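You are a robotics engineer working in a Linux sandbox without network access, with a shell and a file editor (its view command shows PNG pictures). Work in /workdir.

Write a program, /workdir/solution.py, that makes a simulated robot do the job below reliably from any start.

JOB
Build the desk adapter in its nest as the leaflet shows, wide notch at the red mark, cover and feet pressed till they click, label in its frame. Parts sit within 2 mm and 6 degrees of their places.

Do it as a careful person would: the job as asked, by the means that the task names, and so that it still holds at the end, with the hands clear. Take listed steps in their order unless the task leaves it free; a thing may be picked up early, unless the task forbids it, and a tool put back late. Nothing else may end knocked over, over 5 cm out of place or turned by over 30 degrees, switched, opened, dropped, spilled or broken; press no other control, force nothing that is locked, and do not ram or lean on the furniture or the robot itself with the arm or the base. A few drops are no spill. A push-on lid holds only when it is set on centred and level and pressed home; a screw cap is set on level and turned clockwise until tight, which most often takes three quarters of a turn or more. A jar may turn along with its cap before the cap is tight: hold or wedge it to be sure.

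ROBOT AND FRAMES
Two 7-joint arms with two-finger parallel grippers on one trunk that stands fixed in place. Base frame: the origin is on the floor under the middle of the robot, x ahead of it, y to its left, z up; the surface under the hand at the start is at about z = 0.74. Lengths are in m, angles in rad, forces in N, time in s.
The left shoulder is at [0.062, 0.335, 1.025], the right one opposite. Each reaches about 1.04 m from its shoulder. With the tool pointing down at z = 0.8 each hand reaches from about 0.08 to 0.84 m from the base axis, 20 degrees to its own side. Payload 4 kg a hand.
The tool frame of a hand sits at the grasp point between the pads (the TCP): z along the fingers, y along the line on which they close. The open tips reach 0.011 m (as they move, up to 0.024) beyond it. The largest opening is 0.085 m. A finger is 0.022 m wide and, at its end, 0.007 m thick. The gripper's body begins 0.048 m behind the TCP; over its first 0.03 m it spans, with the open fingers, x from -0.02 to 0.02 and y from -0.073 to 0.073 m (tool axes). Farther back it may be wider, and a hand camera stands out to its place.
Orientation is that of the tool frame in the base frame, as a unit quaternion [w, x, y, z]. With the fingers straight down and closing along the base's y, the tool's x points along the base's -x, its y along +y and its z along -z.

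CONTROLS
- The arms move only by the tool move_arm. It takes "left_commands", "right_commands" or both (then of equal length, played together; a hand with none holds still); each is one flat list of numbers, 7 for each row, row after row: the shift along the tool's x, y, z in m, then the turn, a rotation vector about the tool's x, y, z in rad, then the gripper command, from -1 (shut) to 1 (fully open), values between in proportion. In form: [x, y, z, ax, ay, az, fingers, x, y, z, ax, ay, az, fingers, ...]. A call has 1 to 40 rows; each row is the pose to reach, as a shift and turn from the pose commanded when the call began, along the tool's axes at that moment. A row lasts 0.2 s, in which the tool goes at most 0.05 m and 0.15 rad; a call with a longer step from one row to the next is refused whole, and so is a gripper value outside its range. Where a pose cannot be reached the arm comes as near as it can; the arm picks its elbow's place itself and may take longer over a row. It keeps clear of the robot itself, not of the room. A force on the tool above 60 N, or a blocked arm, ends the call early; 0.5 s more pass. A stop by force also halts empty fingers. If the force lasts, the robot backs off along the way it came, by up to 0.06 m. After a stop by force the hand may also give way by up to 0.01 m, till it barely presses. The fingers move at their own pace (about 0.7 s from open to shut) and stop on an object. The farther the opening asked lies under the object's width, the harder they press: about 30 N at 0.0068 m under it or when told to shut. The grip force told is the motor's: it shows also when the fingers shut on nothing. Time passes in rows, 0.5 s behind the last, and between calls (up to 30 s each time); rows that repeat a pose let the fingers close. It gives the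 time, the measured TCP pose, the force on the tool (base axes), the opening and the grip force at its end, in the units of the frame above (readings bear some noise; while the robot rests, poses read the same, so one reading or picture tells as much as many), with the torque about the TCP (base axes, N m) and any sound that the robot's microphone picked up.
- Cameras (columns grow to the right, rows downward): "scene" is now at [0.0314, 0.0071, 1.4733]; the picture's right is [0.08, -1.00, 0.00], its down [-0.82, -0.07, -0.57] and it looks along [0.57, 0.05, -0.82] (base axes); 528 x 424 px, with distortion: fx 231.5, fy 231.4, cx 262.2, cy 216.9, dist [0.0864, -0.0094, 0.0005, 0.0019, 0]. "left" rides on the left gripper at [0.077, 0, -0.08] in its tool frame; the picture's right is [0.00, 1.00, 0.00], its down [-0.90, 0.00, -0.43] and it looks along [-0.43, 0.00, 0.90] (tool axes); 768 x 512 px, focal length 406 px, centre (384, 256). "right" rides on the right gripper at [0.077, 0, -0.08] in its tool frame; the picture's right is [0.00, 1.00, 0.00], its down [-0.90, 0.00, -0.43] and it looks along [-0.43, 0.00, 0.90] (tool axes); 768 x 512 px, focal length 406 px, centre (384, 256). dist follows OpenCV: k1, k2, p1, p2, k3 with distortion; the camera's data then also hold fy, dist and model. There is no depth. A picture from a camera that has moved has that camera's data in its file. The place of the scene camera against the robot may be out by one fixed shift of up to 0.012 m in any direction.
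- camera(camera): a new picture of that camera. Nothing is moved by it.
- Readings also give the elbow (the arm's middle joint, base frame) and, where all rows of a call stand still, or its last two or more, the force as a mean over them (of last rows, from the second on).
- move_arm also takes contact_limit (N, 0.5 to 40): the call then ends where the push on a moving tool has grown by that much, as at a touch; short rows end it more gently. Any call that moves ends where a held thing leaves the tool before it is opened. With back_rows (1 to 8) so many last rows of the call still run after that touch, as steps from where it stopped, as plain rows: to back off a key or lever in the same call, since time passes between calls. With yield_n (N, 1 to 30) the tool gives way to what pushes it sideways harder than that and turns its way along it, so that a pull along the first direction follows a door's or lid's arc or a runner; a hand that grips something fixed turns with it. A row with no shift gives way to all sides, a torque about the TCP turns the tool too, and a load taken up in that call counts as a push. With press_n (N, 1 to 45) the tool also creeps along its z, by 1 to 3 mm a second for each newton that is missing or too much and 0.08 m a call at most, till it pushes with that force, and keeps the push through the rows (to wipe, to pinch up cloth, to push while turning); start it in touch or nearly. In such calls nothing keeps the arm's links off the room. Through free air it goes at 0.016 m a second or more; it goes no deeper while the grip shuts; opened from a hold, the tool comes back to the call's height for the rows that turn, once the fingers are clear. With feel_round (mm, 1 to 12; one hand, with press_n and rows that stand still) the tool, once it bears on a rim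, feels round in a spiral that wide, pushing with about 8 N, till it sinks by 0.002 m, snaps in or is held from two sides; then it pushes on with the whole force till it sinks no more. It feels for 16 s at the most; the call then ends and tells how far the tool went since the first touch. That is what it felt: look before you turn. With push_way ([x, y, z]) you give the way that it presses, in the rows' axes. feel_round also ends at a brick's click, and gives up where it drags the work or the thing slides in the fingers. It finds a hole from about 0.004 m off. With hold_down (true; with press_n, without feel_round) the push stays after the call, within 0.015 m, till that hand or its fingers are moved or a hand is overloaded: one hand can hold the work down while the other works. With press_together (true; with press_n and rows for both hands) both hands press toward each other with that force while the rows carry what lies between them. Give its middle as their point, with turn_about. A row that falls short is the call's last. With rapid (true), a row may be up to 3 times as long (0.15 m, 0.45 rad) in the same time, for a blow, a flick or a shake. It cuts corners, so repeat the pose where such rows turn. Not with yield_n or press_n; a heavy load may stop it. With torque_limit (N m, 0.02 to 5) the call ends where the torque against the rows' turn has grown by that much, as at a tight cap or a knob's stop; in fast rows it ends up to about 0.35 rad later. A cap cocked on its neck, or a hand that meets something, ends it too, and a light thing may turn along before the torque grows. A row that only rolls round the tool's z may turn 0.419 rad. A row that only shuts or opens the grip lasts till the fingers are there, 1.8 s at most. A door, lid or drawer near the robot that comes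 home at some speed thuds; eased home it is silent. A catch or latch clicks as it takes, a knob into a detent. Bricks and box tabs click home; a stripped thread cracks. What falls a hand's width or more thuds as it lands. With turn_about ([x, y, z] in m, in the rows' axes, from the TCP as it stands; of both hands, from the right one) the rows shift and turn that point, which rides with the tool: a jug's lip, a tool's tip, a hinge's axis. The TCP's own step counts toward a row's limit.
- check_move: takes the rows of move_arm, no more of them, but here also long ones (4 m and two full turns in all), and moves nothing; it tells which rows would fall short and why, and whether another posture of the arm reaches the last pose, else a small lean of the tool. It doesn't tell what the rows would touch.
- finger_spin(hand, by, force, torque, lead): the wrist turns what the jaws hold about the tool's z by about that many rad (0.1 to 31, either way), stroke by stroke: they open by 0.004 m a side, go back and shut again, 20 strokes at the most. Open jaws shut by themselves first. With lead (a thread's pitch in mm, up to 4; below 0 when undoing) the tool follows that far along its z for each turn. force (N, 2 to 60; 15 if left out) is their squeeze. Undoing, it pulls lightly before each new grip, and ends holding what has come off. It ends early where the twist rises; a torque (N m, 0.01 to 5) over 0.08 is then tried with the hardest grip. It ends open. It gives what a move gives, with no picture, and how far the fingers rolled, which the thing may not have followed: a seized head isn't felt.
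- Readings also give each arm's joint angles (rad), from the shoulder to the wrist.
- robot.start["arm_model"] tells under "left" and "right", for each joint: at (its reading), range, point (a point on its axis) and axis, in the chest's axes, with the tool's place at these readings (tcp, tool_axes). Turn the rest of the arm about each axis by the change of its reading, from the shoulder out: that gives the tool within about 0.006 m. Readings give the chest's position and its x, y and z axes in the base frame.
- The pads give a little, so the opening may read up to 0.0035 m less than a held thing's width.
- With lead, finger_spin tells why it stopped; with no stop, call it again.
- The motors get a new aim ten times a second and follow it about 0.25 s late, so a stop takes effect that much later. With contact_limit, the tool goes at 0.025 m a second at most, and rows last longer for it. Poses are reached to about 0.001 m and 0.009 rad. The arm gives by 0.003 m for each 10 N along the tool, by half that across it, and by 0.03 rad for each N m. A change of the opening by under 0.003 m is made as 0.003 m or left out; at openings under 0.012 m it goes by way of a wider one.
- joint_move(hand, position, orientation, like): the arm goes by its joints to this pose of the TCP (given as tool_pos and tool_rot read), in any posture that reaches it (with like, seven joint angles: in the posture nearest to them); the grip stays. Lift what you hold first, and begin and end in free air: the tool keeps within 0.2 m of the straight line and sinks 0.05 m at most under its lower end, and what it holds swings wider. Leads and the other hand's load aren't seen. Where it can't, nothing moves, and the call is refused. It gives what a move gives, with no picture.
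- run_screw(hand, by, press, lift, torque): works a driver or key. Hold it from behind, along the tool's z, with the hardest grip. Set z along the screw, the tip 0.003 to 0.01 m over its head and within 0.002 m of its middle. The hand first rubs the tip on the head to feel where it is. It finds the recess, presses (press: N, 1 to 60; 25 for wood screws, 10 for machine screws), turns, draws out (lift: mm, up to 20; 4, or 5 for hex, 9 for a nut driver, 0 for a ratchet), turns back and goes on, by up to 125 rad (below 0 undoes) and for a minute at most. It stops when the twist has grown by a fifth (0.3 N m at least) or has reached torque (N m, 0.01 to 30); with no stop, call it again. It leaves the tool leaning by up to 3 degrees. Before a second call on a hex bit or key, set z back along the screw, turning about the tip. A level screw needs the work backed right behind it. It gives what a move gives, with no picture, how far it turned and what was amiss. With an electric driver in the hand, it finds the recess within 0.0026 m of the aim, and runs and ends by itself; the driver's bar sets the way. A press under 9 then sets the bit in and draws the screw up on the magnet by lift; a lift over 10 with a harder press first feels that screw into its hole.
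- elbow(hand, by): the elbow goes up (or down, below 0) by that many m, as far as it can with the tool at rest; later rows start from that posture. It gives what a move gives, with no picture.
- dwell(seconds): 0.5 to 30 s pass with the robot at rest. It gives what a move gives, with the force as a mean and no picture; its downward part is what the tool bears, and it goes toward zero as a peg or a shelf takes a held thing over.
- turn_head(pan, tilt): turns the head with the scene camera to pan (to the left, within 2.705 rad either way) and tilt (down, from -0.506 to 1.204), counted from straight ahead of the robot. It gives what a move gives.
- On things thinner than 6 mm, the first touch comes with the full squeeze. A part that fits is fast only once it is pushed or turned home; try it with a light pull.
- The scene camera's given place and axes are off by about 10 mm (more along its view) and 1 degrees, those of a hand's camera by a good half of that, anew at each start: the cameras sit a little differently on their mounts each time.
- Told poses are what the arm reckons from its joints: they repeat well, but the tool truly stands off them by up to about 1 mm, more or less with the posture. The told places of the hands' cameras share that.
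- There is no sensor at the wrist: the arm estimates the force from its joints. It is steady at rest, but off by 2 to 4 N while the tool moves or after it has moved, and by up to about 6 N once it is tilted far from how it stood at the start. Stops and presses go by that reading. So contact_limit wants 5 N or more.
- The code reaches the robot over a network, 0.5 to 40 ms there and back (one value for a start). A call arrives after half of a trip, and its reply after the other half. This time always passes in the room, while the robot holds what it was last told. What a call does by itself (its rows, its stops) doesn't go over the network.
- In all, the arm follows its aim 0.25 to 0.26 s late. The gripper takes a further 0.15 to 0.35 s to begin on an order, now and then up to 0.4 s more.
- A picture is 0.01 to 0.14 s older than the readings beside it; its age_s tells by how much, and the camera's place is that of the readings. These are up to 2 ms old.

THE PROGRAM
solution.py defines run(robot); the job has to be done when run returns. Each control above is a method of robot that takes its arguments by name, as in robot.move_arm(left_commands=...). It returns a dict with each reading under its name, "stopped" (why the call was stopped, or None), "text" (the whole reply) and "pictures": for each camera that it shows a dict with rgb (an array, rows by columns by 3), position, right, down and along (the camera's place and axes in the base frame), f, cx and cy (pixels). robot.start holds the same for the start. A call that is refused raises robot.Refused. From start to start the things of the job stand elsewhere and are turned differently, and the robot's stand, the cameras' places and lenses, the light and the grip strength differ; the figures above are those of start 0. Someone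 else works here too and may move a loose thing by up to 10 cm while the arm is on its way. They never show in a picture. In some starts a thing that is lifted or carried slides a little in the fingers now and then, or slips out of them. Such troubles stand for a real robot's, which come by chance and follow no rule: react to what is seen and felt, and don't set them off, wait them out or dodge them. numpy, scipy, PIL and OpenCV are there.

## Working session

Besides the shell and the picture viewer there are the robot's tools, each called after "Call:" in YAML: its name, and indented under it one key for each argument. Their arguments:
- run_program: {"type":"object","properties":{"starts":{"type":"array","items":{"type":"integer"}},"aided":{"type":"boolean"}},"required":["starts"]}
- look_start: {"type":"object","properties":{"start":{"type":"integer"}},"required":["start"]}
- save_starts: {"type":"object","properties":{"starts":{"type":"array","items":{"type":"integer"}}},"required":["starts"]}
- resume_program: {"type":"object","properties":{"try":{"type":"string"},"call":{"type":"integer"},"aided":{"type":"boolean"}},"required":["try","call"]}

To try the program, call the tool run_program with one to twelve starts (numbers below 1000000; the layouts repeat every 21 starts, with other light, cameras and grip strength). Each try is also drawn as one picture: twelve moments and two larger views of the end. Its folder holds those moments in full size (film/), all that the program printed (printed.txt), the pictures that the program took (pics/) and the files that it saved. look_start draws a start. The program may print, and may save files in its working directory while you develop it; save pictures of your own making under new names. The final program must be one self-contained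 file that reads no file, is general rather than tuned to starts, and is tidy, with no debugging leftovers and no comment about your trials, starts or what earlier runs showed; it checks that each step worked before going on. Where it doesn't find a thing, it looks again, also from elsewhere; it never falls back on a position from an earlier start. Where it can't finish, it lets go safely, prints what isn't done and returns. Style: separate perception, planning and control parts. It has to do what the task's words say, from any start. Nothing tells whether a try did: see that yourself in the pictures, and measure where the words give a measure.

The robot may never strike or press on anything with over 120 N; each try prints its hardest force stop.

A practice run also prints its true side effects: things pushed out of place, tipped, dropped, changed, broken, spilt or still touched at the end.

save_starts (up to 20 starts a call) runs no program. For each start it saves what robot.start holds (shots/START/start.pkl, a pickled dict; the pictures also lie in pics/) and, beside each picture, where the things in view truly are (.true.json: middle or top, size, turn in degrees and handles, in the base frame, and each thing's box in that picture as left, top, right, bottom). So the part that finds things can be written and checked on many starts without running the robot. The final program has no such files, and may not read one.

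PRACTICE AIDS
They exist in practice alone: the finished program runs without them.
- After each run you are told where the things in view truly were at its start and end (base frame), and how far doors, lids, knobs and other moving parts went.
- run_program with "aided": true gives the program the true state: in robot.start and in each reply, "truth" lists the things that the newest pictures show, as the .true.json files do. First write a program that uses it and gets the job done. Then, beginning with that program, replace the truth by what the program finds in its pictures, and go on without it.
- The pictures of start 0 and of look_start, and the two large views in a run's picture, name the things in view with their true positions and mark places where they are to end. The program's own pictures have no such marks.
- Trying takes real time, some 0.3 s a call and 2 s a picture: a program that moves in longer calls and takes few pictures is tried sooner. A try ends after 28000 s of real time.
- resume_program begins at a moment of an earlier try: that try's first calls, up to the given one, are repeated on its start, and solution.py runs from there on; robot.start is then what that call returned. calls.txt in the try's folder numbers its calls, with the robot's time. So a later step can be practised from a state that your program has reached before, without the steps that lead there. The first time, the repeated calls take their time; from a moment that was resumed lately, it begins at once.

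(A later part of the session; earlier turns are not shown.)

View /workdir/dev/v.png

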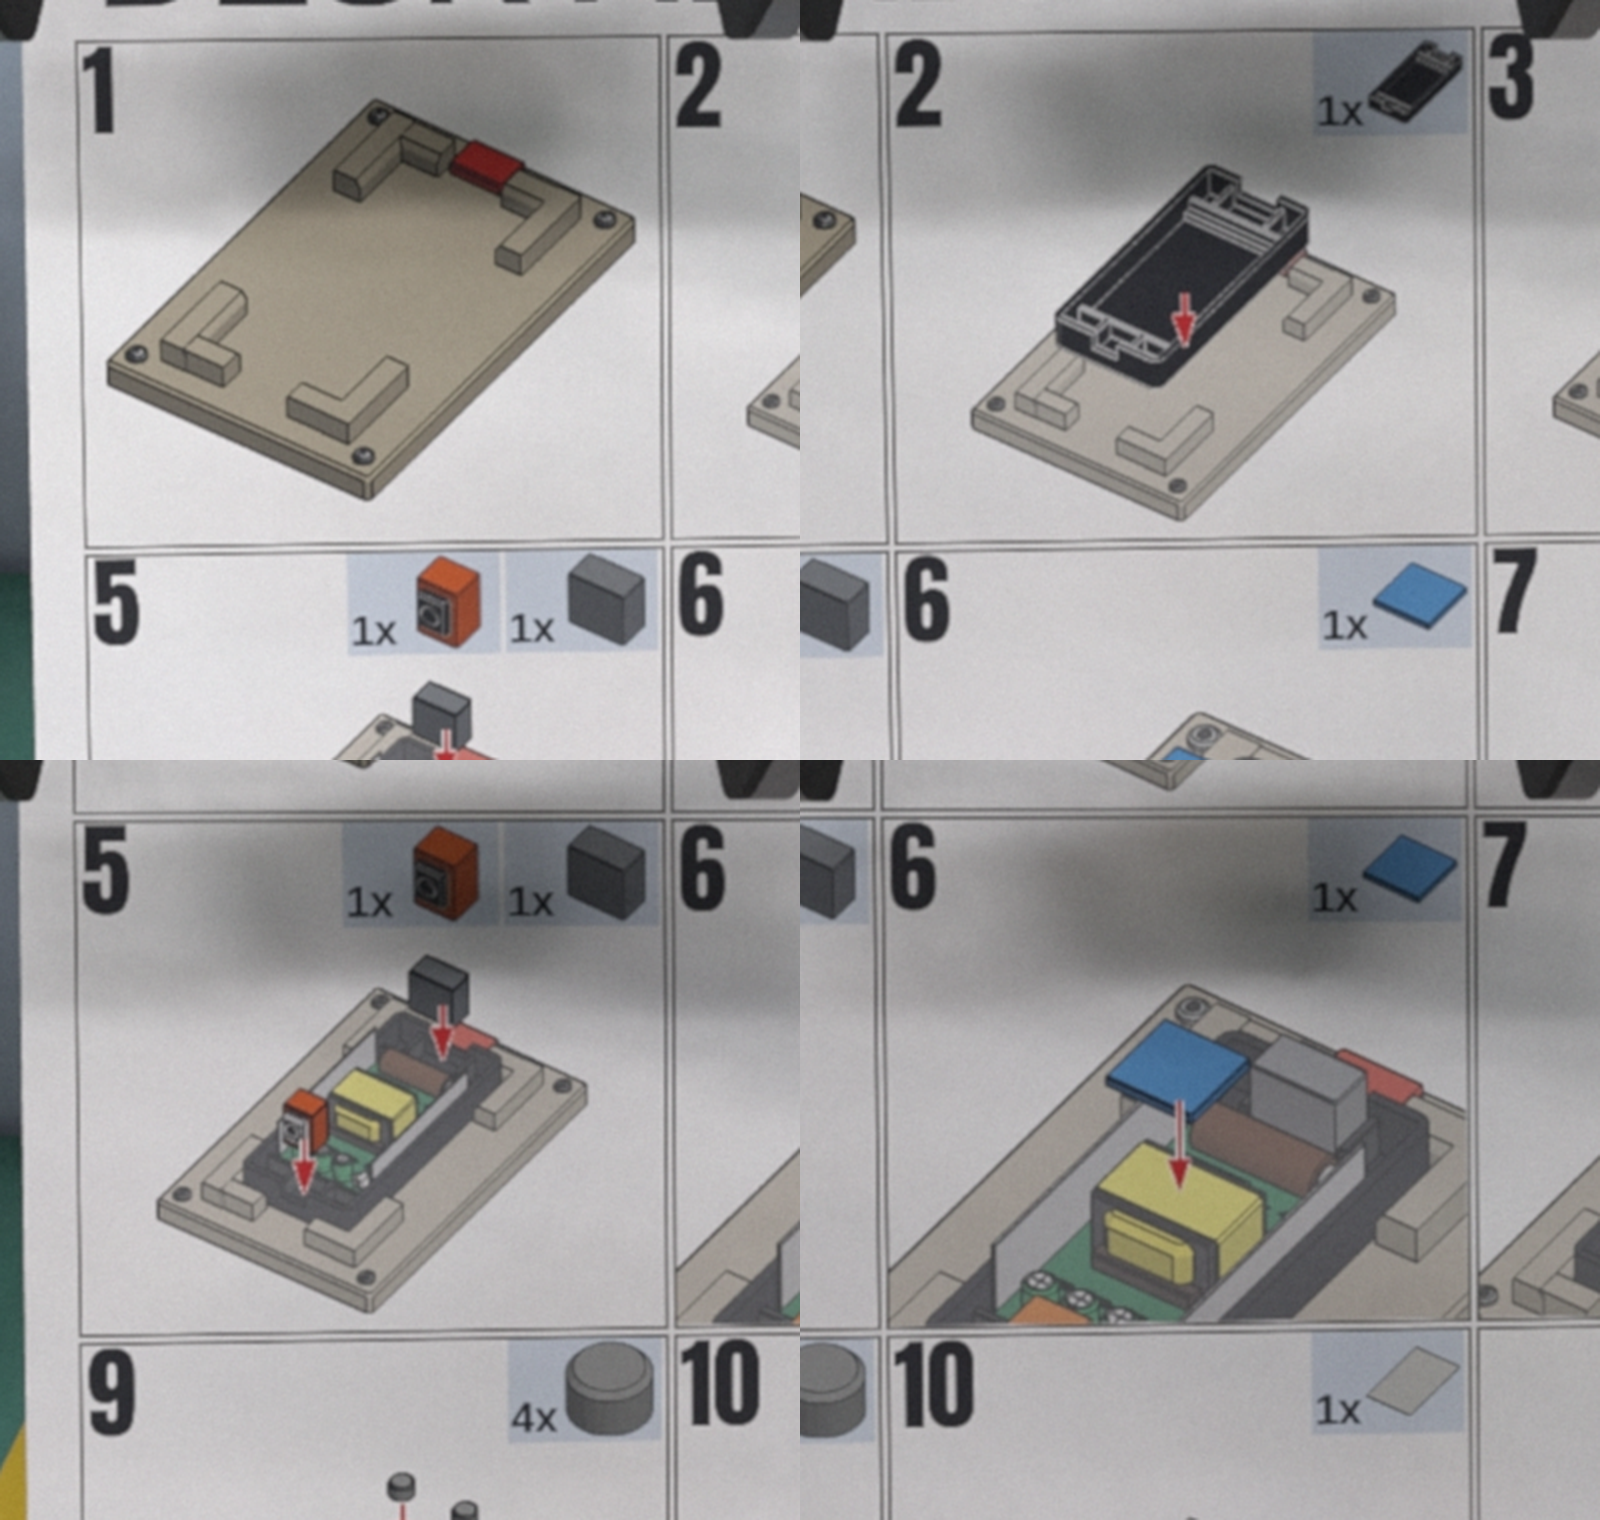

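View /workdir/dev/v2.png

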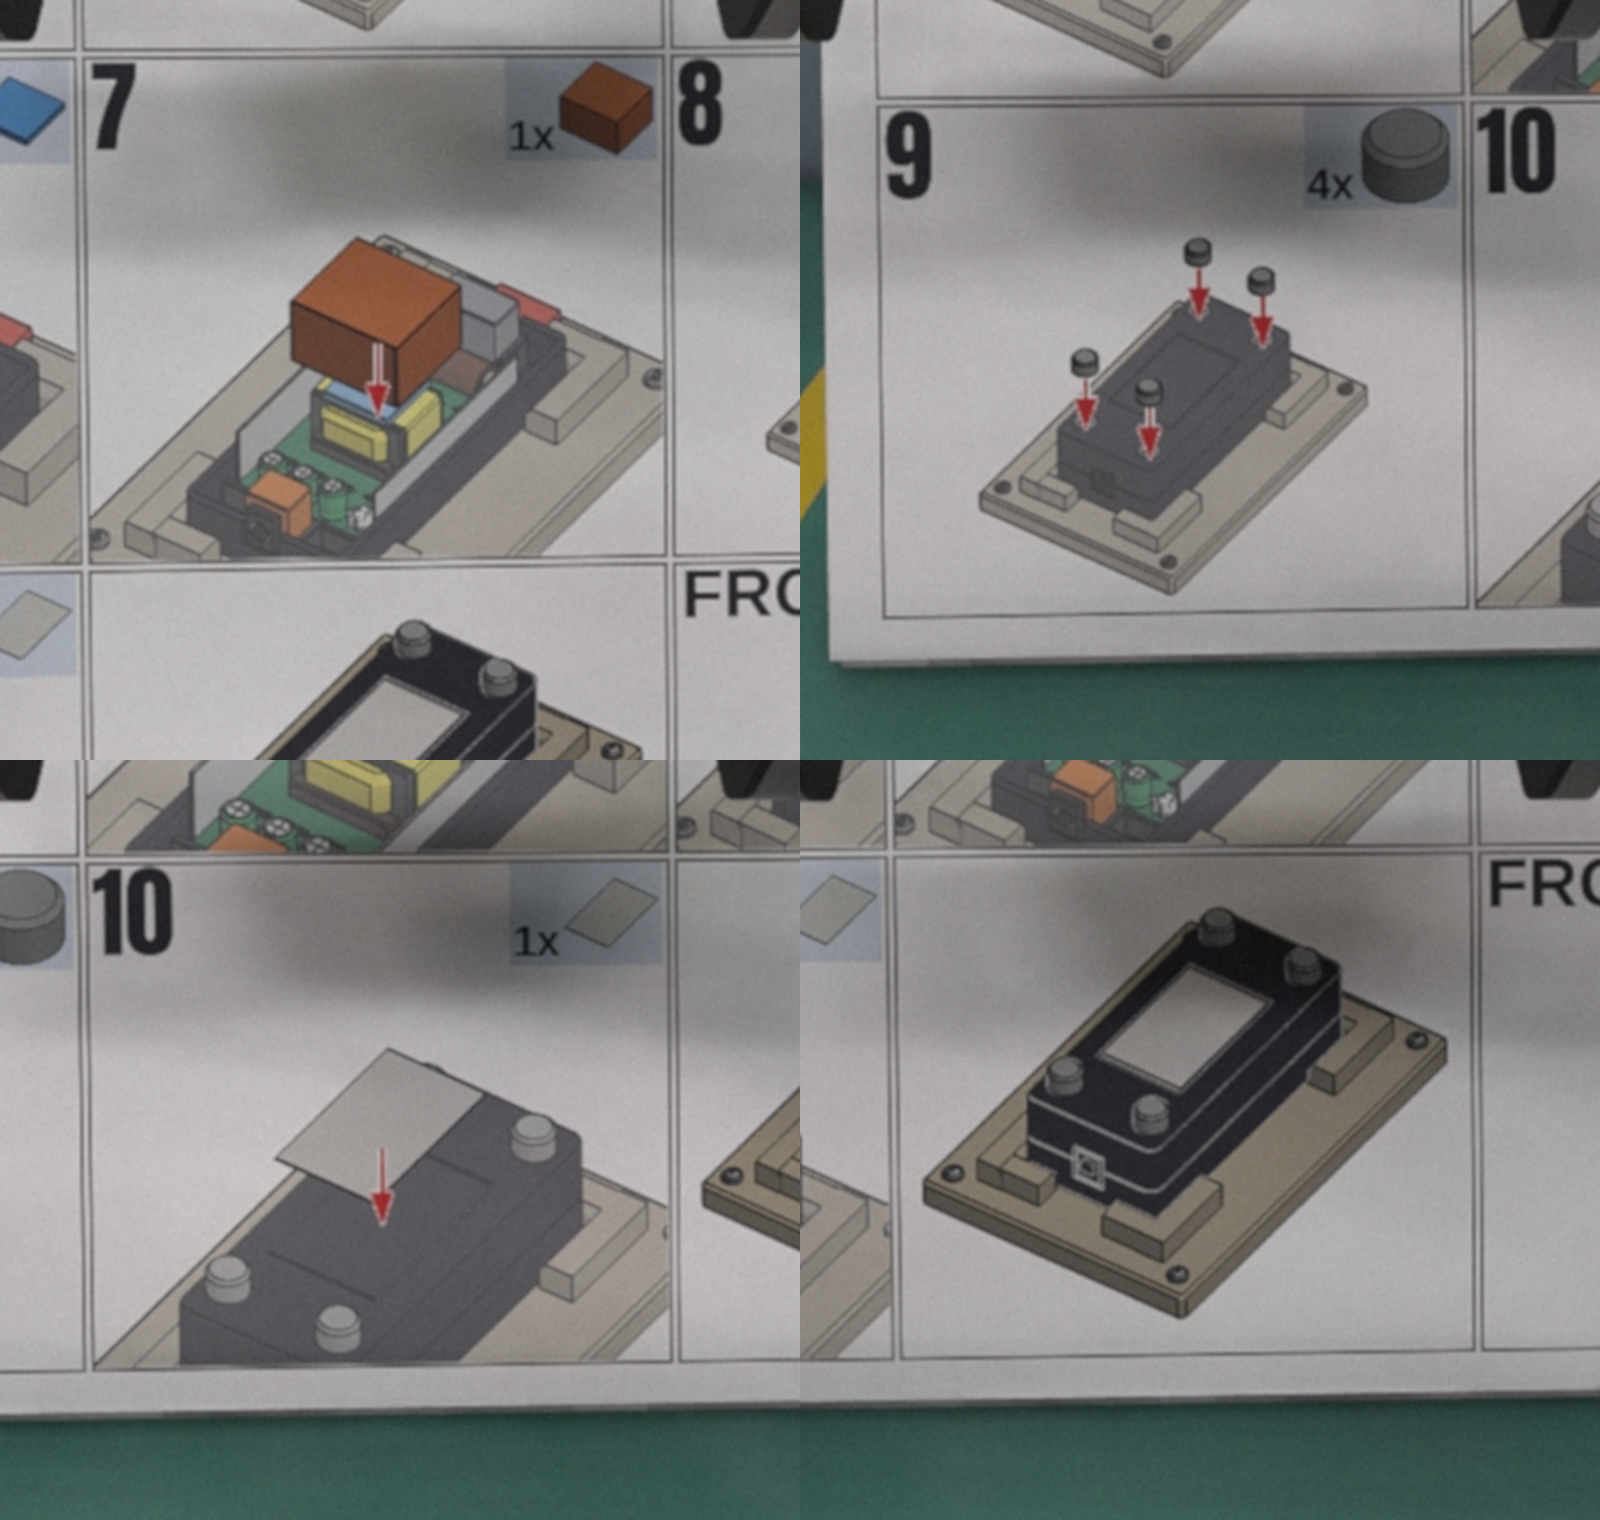

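```bash
cd /workdir
cat > dev/base.py <<'E'
import numpy as np, cv2, pickle, os, sys, time
from scipy.spatial.transform import Rotation as Rot
np.set_printoptions(precision=4,suppress=True,linewidth=160)
def q2R(q): return Rot.from_quat([q[1],q[2],q[3],q[0]]).as_matrix()
def Rz(a): return Rot.from_rotvec([0,0,a]).as_matrix()
def Ry(a): return Rot.from_rotvec([0,a,0]).as_matrix()
def Rx(a): return Rot.from_rotvec([a,0,0]).as_matrix()
def wrap(a): return (a+np.pi)%(2*np.pi)-np.pi
FLIP=np.diag([1.,-1,-1])
def down(psi,tilt=0): return Rz(psi)@FLIP@Ry(tilt)
def yaw_of(R): return np.arctan2(R[1,0]+R[0,1],R[0,0]-R[1,1])
CAM=np.array([0.077,0,-0.08])
class Arm:
    def __init__(s,robot,side):
        s.r=robot; s.side=side; s.sg=1 if side=='left' else -1
        s.sh=np.array([0.06,0.33*s.sg,1.025]); s.g=1.0; s.upd(robot.start)
    def upd(s,r):
        s.last=r; s.p=np.array(r[s.side+'_tool_pos']); s.R=q2R(r[s.side+'_tool_rot']); s.q=np.array(r[s.side+'_joint angles'])
        s.F=np.array(r[s.side+'_wrist_force']); s.w=r[s.side+'_width']; return r
    def az(s,p,R):
        d=p-R[:,2]*0.3095-s.sh; return np.arctan2(d[1],d[0])
    def send(s,rows,**kw):
        return s.upd(s.r.move_arm(**{s.side+'_commands':[float(x) for r in rows for x in r]},**kw))
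    def go(s,p,R=None,g=None,step=0.045,rstep=0.14,hold=0,**kw):
        p=np.array(p,float); R=s.R if R is None else R; g=s.g if g is None else g; s.g=g
        for it in range(4):
            y0,y1=yaw_of(s.R),yaw_of(R); daz=wrap(s.az(p,R)-s.az(s.p,s.R))
            rel=-s.sg*s.q[6]; turn=wrap(y1-y0); rel1=rel+turn-daz
            if abs(rel1)>np.pi+0.1: turn-=2*np.pi*np.sign(rel1)
            T0,T1=Rz(-y0)@s.R,Rz(-y1)@R; w=Rot.from_matrix(T0.T@T1).as_rotvec()
            n=max(1,int(np.ceil(max(np.linalg.norm(p-s.p)/step,(abs(turn)+np.linalg.norm(w))/rstep))))
            m=min(n,38,int(2.9/max(abs(turn)+np.linalg.norm(w),1e-6)*n))
            rows=[]
            for i in list(range(1,m+1))+[m]*hold:
                Ri=Rz(y0+turn*i/n)@T0@Rot.from_rotvec(w*i/n).as_matrix()
                rows.append(list(s.R.T@(p-s.p)*i/n)+list(Rot.from_matrix(s.R.T@Ri).as_rotvec())+[g])
            r=s.send(rows,**kw)
            if m==n or r['stopped']: break
        s.err=(s.p-p,Rot.from_matrix(s.R@R.T).as_rotvec())
        return r
    def grip(s,g):
        s.g=g; return s.send([[0,0,0,0,0,0,g]])
    def view(s,t,psi,dist,tilt=0,row=220):
        R=down(psi,tilt); d=R@(np.array([-0.432,0,0.902])+np.array([-0.902,0,-0.432])*(row-256)/406.4); d/=np.linalg.norm(d)
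        return np.array(t)-d*dist-R@CAM,R
    def snap(s,name):
        r=s.r.camera(camera=s.side)
        d=dict(r); d['last']={k:v for k,v in s.last.items() if k!='pictures'}; d['side']=s.side
        pickle.dump(d,open(name+'.pkl','wb'))
        return r
def ray(c,u,v):
    d=c['along']+c['right']*(u-c['cx'])/c['f']+c['down']*(v-c['cy'])/c['f']; return d/np.linalg.norm(d)
def tri(obs):
    A=np.zeros((3,3)); b=np.zeros(3)
    for c,u,v in obs:
        d=ray(c,u,v); M=np.eye(3)-np.outer(d,d); A+=M; b+=M@c['position']
    return np.linalg.solve(A,b)
E
cat > solution.py <<'E'
import sys; sys.path.insert(0,'/workdir/dev')
from base import *
def run(robot):
    t0=time.time()
    L=Arm(robot,'left'); Rr=Arm(robot,'right')
    def tour(A,name,t,views):
        for k,(psi,dist,tilt) in enumerate(views):
            p,R=A.view(t,np.radians(psi),dist,np.radians(tilt))
            A.go([p[0],p[1],max(p[2],0.87)],R)
            r=A.go(p,R); e1=A.err
            r=A.go(p,R)
            print(name,k,p,e1[0]*1e3,e1[1]*1e3,A.err[0]*1e3,A.err[1]*1e3,A.q,r['stopped'],r['clock'],round(time.time()-t0,1))
            A.snap(f'{name}{k}')
    Rr.go([0.4,-0.45,1.0],down(2.0))
    L.go([0.55,0.2,0.98],down(2.5))
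    tour(L,'nest',[0.63,0.085,0.755],[(135,0.19,25),(90,0.19,0),(45,0.19,0),(0,0.19,25),(0,0.19,0),(-90,0.19,0),(-135,0.19,0)])
    tour(L,'cover',[0.416,0.137,0.755],[(-64,0.18,-20),(26,0.17,25),(26,0.18,-15),(116,0.18,-20)])
    tour(L,'board',[0.403,0.0,0.755],[(62,0.16,25),(62,0.16,-15),(-28,0.16,-15),(-118,0.16,-15),(-118,0.16,25)])
    tour(L,'foot',[0.503,0.225,0.746],[(-90,0.16,-35)])
    L.go([0.45,0.3,0.95],down(-1.6))
    tour(L,'label',[0.529,0.361,0.816],[(-90,0.17,0),(0,0.17,25),(90,0.17,0),(170,0.17,-45)])
    L.go([0.45,0.45,1.0],down(2.0))
    tour(Rr,'shell',[0.424,-0.122,0.75],[(119,0.17,25),(119,0.18,-15),(29,0.18,-15),(-61,0.18,-15),(-61,0.17,25)])
    tour(Rr,'can',[0.538,-0.197,0.752],[(-68,0.16,-20),(22,0.16,25)])
    tour(Rr,'chan',[0.697,-0.167,0.752],[(-33,0.16,10),(-123,0.16,-10),(147,0.16,-10)])
    tour(Rr,'block',[0.737,-0.069,0.752],[(153,0.16,-10),(63,0.16,-10),(-117,0.16,-10)])
E
```

```text
(no output)
```

Call:
run_program:
  starts: [0]
  aided: true

```text
start 0: the program ran to its end; ended at 170 s after 150 calls; force stops 0; side effects: none; picture: runs/006_start0/film.png
truly, at the start (base frame, m): lower shell middle [0.424, -0.122, 0.749], turned 119.0 degrees; shield channel middle [0.697, -0.167, 0.752], turned -123.0 degrees; finished circuit board middle [0.403, -0.001, 0.75], turned 62.0 degrees; grey inlet middle [0.737, 0.03, 0.752], turned 7.0 degrees; orange output block middle [0.737, -0.069, 0.752], turned 153.0 degrees; blue thermal pad middle [0.706, 0.192, 0.759], turned -88.0 degrees; copper shield can middle [0.538, -0.197, 0.752], turned 22.0 degrees; rating label middle [0.529, 0.361, 0.816], turned -88.0 degrees; desk adapter cover middle [0.416, 0.137, 0.75], turned 26.0 degrees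; rubber foot middle [0.584, 0.256, 0.746], turned -26.0 degrees; rubber foot middle [0.602, -0.015, 0.746], turned 26.0 degrees; rubber foot middle [0.503, 0.225, 0.746], turned -3.0 degrees; rubber foot middle [0.721, 0.37, 0.746], turned -37.0 degrees; label feeder middle [0.584, 0.362, 0.777], turned -88.0 degrees; brown capacitor middle [0.596, 0.521, 0.764], turned -90.0 degrees; mains inlet middle [0.532, 0.508, 0.758], turned -90.0 degrees
truly, at the end (base frame, m): lower shell middle [0.424, -0.122, 0.749], turned 119.0 degrees; shield channel middle [0.697, -0.167, 0.752], turned -123.0 degrees; finished circuit board middle [0.403, -0.001, 0.75], turned 62.0 degrees; grey inlet middle [0.737, 0.03, 0.752], turned 7.0 degrees; orange output block middle [0.737, -0.069, 0.752], turned 153.0 degrees; blue thermal pad middle [0.706, 0.192, 0.759], turned -88.0 degrees; copper shield can middle [0.538, -0.197, 0.752], turned 22.0 degrees; rating label middle [0.529, 0.361, 0.816], turned -88.0 degrees; desk adapter cover middle [0.416, 0.137, 0.75], turned 26.0 degrees; rubber foot middle [0.584, 0.256, 0.746], turned -26.0 degrees; rubber foot middle [0.602, -0.015, 0.746], turned 26.0 degrees; rubber foot middle [0.503, 0.225, 0.746], turned -3.0 degrees; mains inlet middle [0.532, 0.508, 0.758], turned -90.0 degrees; green capacitor middle [0.532, 0.553, 0.76], turned -90.0 degrees; label feeder middle [0.584, 0.362, 0.777], turned -88.0 degrees; brown capacitor middle [0.596, 0.521, 0.764], turned -90.0 degrees
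None 102.9 141.0
shell 1 [ 0.4194 -0.1137  0.8391] [ 0.3151  0.9741 -0.7425] [ 0.5078 -3.9102  0.5599] [-0.0849 -0.5259  1.1575] [1.024  5.296  2.2953] [ 0.648  0.574 -0.108  1.866  0.433  0.817  1.023] None 105.9 145.7
shell 2 [ 0.4323 -0.1174  0.8391] [-0.4259  0.5849  0.0575] [4.7272 4.798  3.0286] [-0.1259 -0.8151  0.5575] [-0.6767 -3.2838 -6.6086] [ 0.62   0.702  0.173  1.597 -0.113  1.114  0.089] None 110.2 152.7
shell 3 [ 0.4286 -0.1303  0.8391] [-0.4151  0.4259 -0.2425] [ 5.2298 -1.468  -3.1887] [-0.3151  0.0259 -0.0425] [-4.3482 -3.6395  5.4595] [ 0.627  0.593  0.459  1.895 -0.658  0.895 -0.819] None 114.8 158.8
shell 4 [ 0.4001 -0.0789  0.8144] [-0.4339 -0.5556 -0.0365] [-5.5092  1.4858 -4.7666] [ 0.5661  0.5444 -0.5365] [ 4.4122  2.9422 -2.9436] [ 1.424  0.826  0.803  1.82  -0.197  0.815 -1.696] None 118.1 163.5
can 0 [ 0.5396 -0.2009  0.8248] [-0.3942  0.3459  0.5279] [ 4.4819 -2.7449 -3.4387] [ 0.1058 -1.0541  0.7279] [-3.7744 -2.7654  4.424 ] [ 0.283  0.777  0.375  1.569 -0.665  1.084 -0.778] None 123.2 169.4
can 1 [ 0.4931 -0.2151  0.8065] [-0.2795  0.1491 -0.2669] [ 3.5808  1.8994 -1.9421] [-0.3795  0.0491 -0.0669] [-4.8815  2.2435 -1.6429] [ 0.084  0.555 -0.168  2.265 -0.18  -0.101  0.36 ] None 129.0 177.1
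chan 0 [ 0.6696 -0.1492  0.8172] [-0.9751  0.8901 -0.4504] [-5.4372 -1.4006  3.2961] [ 0.3249 -0.3099  0.5496] [ 4.1263 -0.2574 -6.2558] [ 0.658  0.972  0.649  1.216 -0.476  0.99  -0.616] None 133.0 181.8
chan 1 [ 0.7016 -0.1599  0.8244] [-0.0998 -0.7831  0.3945] [ 0.3202  1.6253 -2.7405] [-0.5998  0.3169 -0.0055] [ 0.3202  1.6253 -2.7405] [ 0.539  1.052  0.815  1.098 -0.899  1.204 -1.883] None 137.9 188.2
chan 2 [ 0.7041 -0.1716  0.8244] [ 0.5169 -0.4002  0.1945] [ 2.6621  2.4349 -3.993 ] [-0.3831  0.3998 -0.0055] [ 3.5996 -5.9701  4.7436] [ 0.41   0.958  0.246  1.082 -0.084  0.995  2.332] None 147.4 199.3
block 0 [ 0.7445 -0.0728  0.8244] [-0.1251 -0.5658 -0.5055] [-5.0427  0.5733 -3.5474] [-0.3251 -0.6658 -0.5055] [4.4747 0.5174 5.4768] [ 0.471  1.168  0.232  0.606 -0.091  1.265  2.307] None 150.4 203.7
block 1 [ 0.7332 -0.0765  0.8244] [ 1.7342  0.4251 21.0945] [  4.2065 -15.2308 722.9509] [ 0.5342 -0.0749 18.1945] [  3.5998 -20.3255 664.7556] [ 0.436  1.388  0.45   0.021 -0.278  1.754  1.367] None 155.2 211.1
block 2 [ 0.7408 -0.0615  0.8244] [-19.1342 -19.3251  16.6945] [   93.5656     4.9114 -3010.4788] [-24.5342 -20.2251  13.1945] [-113.7432   -6.6652 2999.6349] [ 0.421  1.389  0.501  0.028 -0.374  1.806  0.571] None 169.9 248.6
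```

```bash
cd /workdir; cat > dev/mont.py <<'E'
import sys,pickle
from PIL import Image
def load(p):
    d=pickle.load(open(p,'rb')); return d['pictures'][d['side']]
def mont(files,box=None,s=1,cols=2,out='/workdir/dev/v.png',gamma=1.0):
    import numpy as np
    ims=[]
    for f in files:
        a=load(f)['rgb'] if isinstance(f,str) and f.endswith('pkl') else (np.array(Image.open(f).convert('RGB')) if isinstance(f,str) else f)
        if gamma!=1: a=(255*(a/255.)**gamma).astype('uint8')
        i=Image.fromarray(a)
        if box: i=i.crop(box)
        ims.append(i.resize((int(i.width*s),int(i.height*s)),Image.LANCZOS))
    w,h=max(i.width for i in ims),max(i.height for i in ims)
    W=Image.new('RGB',(w*cols,h*((len(ims)+cols-1)//cols)))
    for k,i in enumerate(ims): W.paste(i,(w*(k%cols),h*(k//cols)))
    W.save(out)
E
head -c 3500 runs/006_start0/printed.txt; cd dev; python3 -c "
from mont import *
r='/workdir/runs/006_start0/'
mont([r+f'nest{k}.pkl' for k in (1,3,4,5)])
mont([r+f'shell{k}.pkl' for k in (0,1,2,3)],gamma=0.6,out='v2.png')
"
```

```text
nest 0 [0.6659 0.0491 0.8394] [-31.8117  40.5117  58.8244] [-77.7348 -81.4326  38.5465] [-31.7117  39.4117  57.8244] [-78.1064 -81.2372  36.7282] [ 0.464  1.304  0.517  0.082 -0.391  2.07  -2.775] None 8.2 10.1
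nest 1 [0.63   0.0746 0.8529] [ 0.      0.0698 -0.3338] [ 2.8288 -0.      5.6577] [0.3    0.2698 0.6662] [ 2.8289 -0.     -2.8289] [ 0.572  0.927  0.351  1.051 -0.295  1.211 -1.815] None 12.2 15.1
nest 2 [0.6227 0.0777 0.8529] [-0.0674  0.5326 -0.2338] [-2.9299 -3.3782  4.9532] [-0.0674  0.4326 -0.1338] [ 5.0948  8.6046 -5.8158] [ 0.497  0.902  0.173  1.077 -0.143  1.183 -1.115] None 15.4 19.9
nest 3 [0.5792 0.085  0.8394] [ 0.5869 -0.5     0.6244] [ 0.8657 -3.1748 -3.905 ] [-0.9131  0.7    -0.7756] [ 0.6539 -3.1748  6.2903] [ 0.716  0.656  0.229  1.796  0.278  0.339 -0.808] None 19.2 25.9
nest 4 [0.6196 0.085  0.8529] [ 0.1698 -0.9    -0.1338] [-4.  2. -4.] [-0.2302  0.3    -0.4338] [-2.  2.  6.] [ 0.375  0.885 -0.073  1.114  0.059  1.145 -0.45 ] None 22.0 30.4
nest 5 [0.63   0.0954 0.8529] [-0.3     0.6302 -0.3338] [ 1.4144 -4.2433 -0.    ] [-0.3    -0.6698 -0.9338] [-0.      5.6577 -2.8288] [ 0.206  0.944 -0.424  1.068  0.361  1.204  0.97 ] None 26.5 36.1
nest 6 [0.6373 0.0923 0.8529] [-0.2326 -0.3326  0.1662] [-1.8476 -0.7653  4.9532] [0.0674 0.0674 0.4662] [ 6.3061  0.4482 -3.9666] [ 0.159  0.991 -0.578  1.023  0.508  1.257  1.686] None 29.7 39.8
cover 0 [0.4236 0.1215 0.843 ] [ 0.537  -0.3936  0.0264] [-1.4568  4.6034  3.2367] [ 0.237  -0.3936  0.2264] [-1.4306 -3.8808 -7.1478] [ 0.503  0.726 -0.22   1.583  0.314  1.183  0.262] None 34.0 45.8
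cover 1 [0.3718 0.1154 0.8194] [-0.5543  0.0801 -0.5365] [ 5.1573  0.8531 -1.9961] [-0.1543 -0.0199  0.6635] [-3.1002  0.9504  6.3479] [ 1.363  0.567  0.565  2.227  0.4    0.342 -1.719] None 39.6 53.2
cover 2 [0.4246 0.1412 0.8441] [ 0.144   0.6269 -0.8425] [2.7087 2.5705 3.8815] [ 0.044  -0.7731  0.7575] [ 1.7257 -1.9949  3.8044] [ 0.288  0.62  -0.075  1.749 -0.176  0.965 -0.698] None 42.8 57.4
cover 3 [0.4084 0.1525 0.843 ] [-0.537   0.6936 -0.3736] [-3.9597  0.2833 -3.5529] [ 0.163  -1.2064 -0.0736] [3.9625 3.1207 2.2074] [ 0.326  0.403  0.073  2.248 -0.859  0.382 -1.501] None 47.2 63.6
board 0 [ 0.3803 -0.0428  0.8095] [ 1.0451 -0.3227  0.4331] [-2.087  -2.2597 -0.5197] [-0.2549 -0.2227  0.6331] [-4.7674 -1.5922 -0.668 ] [ 1.29   0.873  0.372  1.457  0.105  1.07  -2.157] None 52.0 70.7
board 1 [ 0.402  -0.0019  0.8279] [ 0.5873 -0.5432 -0.0661] [-2.3507  1.1202  0.4791] [-0.3127 -0.2432 -0.0661] [-2.3507  1.1202  0.4791] [ 0.583  0.642 -0.021  1.775 -0.38   0.73  -1.398] None 54.9 75.1
board 2 [0.4011 0.001  0.8279] [0.5568 0.1127 0.1339] [ 5.7492  3.3676 -0.7467] [-0.1432 -0.5873  0.2339] [-1.4738  2.8574  8.3772] [ 0.555  0.827 -0.302  1.415  0.148  1.18  -0.386] None 59.5 81.5
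board 3 [0.404  0.0019 0.8279] [-0.7873 -0.3568 -0.7661] [ 0.8761 -2.0077 -1.4442] [0.8127 0.4432 0.1339] [-0.0335  6.6983  1.2407] [ 0.586  0.791 -0.538  1.599  0.682  1.091  0.646] None 64.0 86.9
board 4 [0.4257 0.0428 0.8095] [-0.5451 -0.4773  0.2331] [-7.5514  6.0867 -0.9665] [ 0.6549  0.8227 -0.3669] [ 5.1064 -2.7622  0.1492] [-0.164  0.942 -0.913  1.775  0.412  0.709  1.255] None 67.1 91.3
foot 0 [0.503  0.2021 0.8152] [-0.5     0.0456  0.109 ] [ 5.7918  2.6256 -3.6224] [ 0.1     0.3456 -0.191 ] [ 5.7918  2.6256 -3.6224] [ 0.445  0.897 -0.276  1.501  0.717  1.295  0.52 ] None 71.5 97.2
label 0 [0.529  0.3784 0.8952] [ 0.2     1.3165 -1.3039] [2.8288 0.     5.6577] [0.2    0.3165 1.0961] [ 2.8289  0. 
```

View /workdir/dev/v.png

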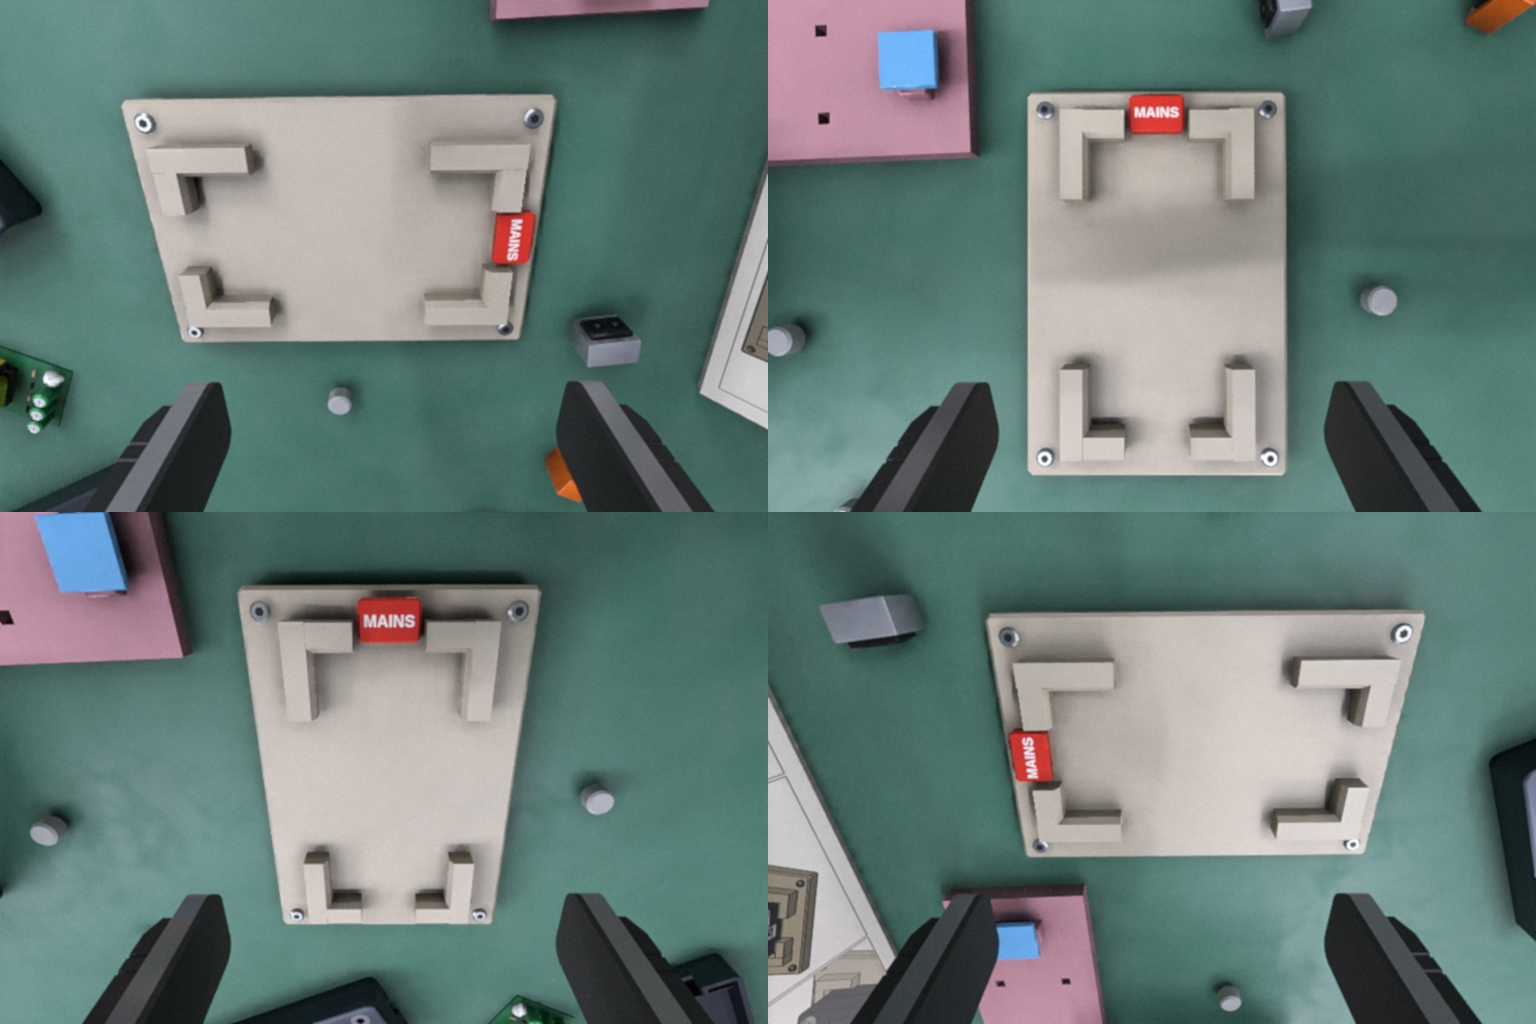

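View /workdir/dev/v2.png

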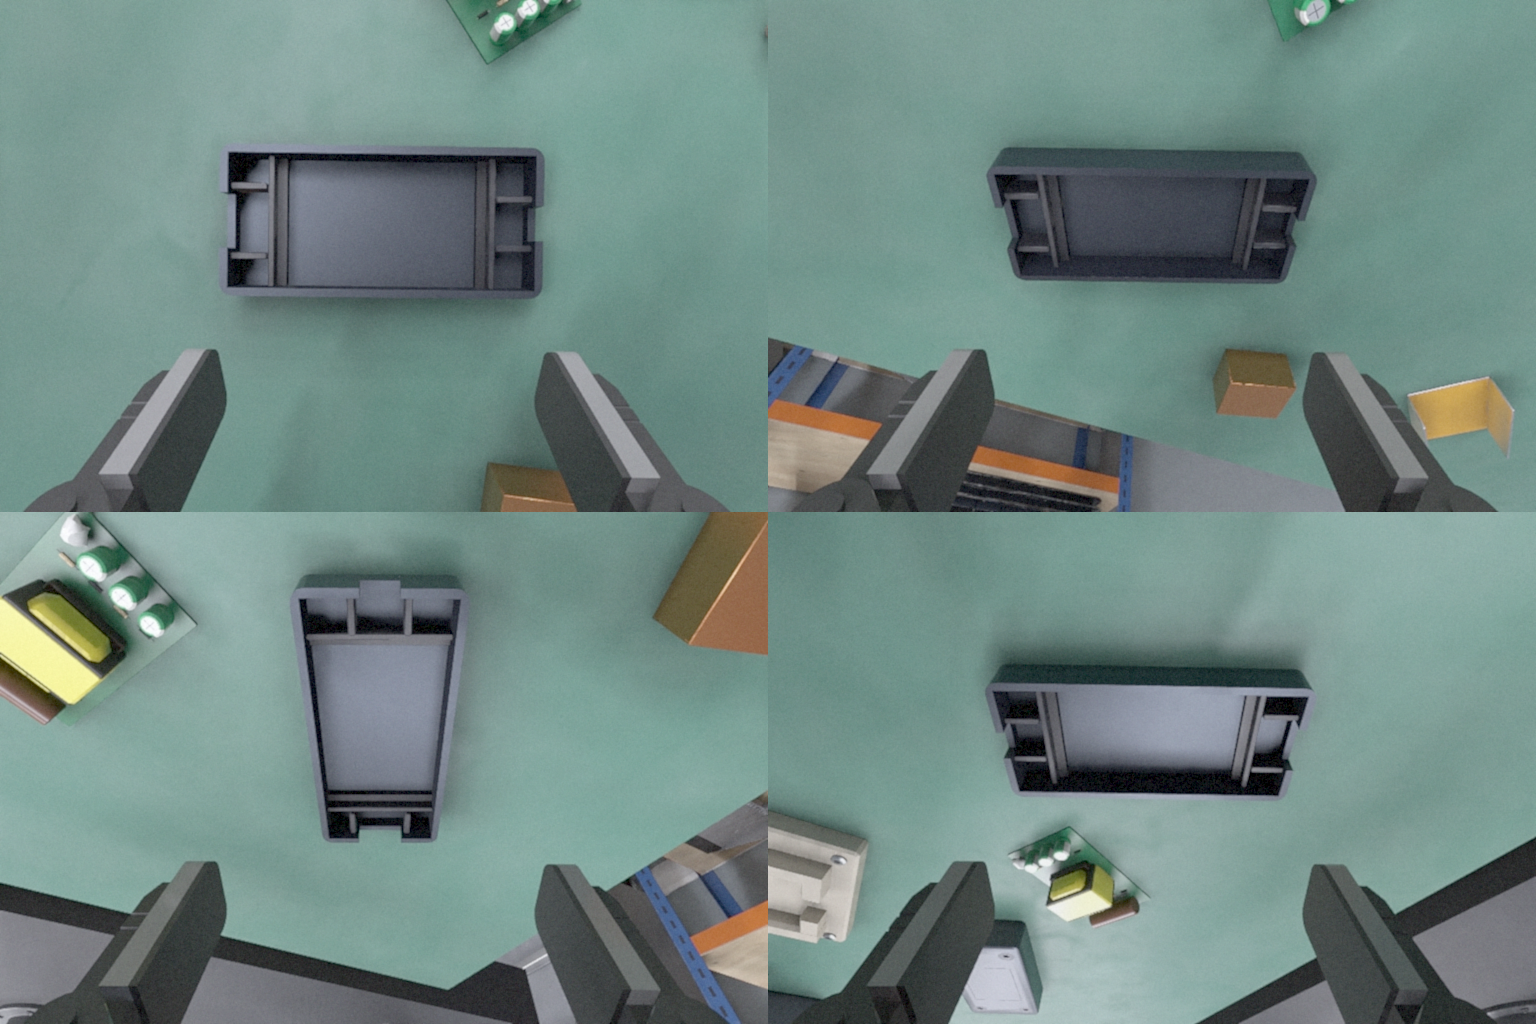

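```bash
cd /workdir/dev; python3 -c "
from mont import *
r='/workdir/runs/006_start0/'
mont([r+f'cover{k}.pkl' for k in (0,1,2,3)]+[r+f'board{k}.pkl' for k in (0,1,2,3)],box=(184,40,584,400),s=1.0,cols=4,gamma=0.7)
mont([r+f'label{k}.pkl' for k in (0,1,2,3)],s=0.9,gamma=0.8,out='v2.png')
mont([r+f'{k}.pkl' for k in ('foot0','can0','can1','chan0','chan1','chan2','block0','block1')],box=(254,90,514,350),s=1.5,cols=4,gamma=0.8,out='v3.png')
"
```

```text
(no output)
```

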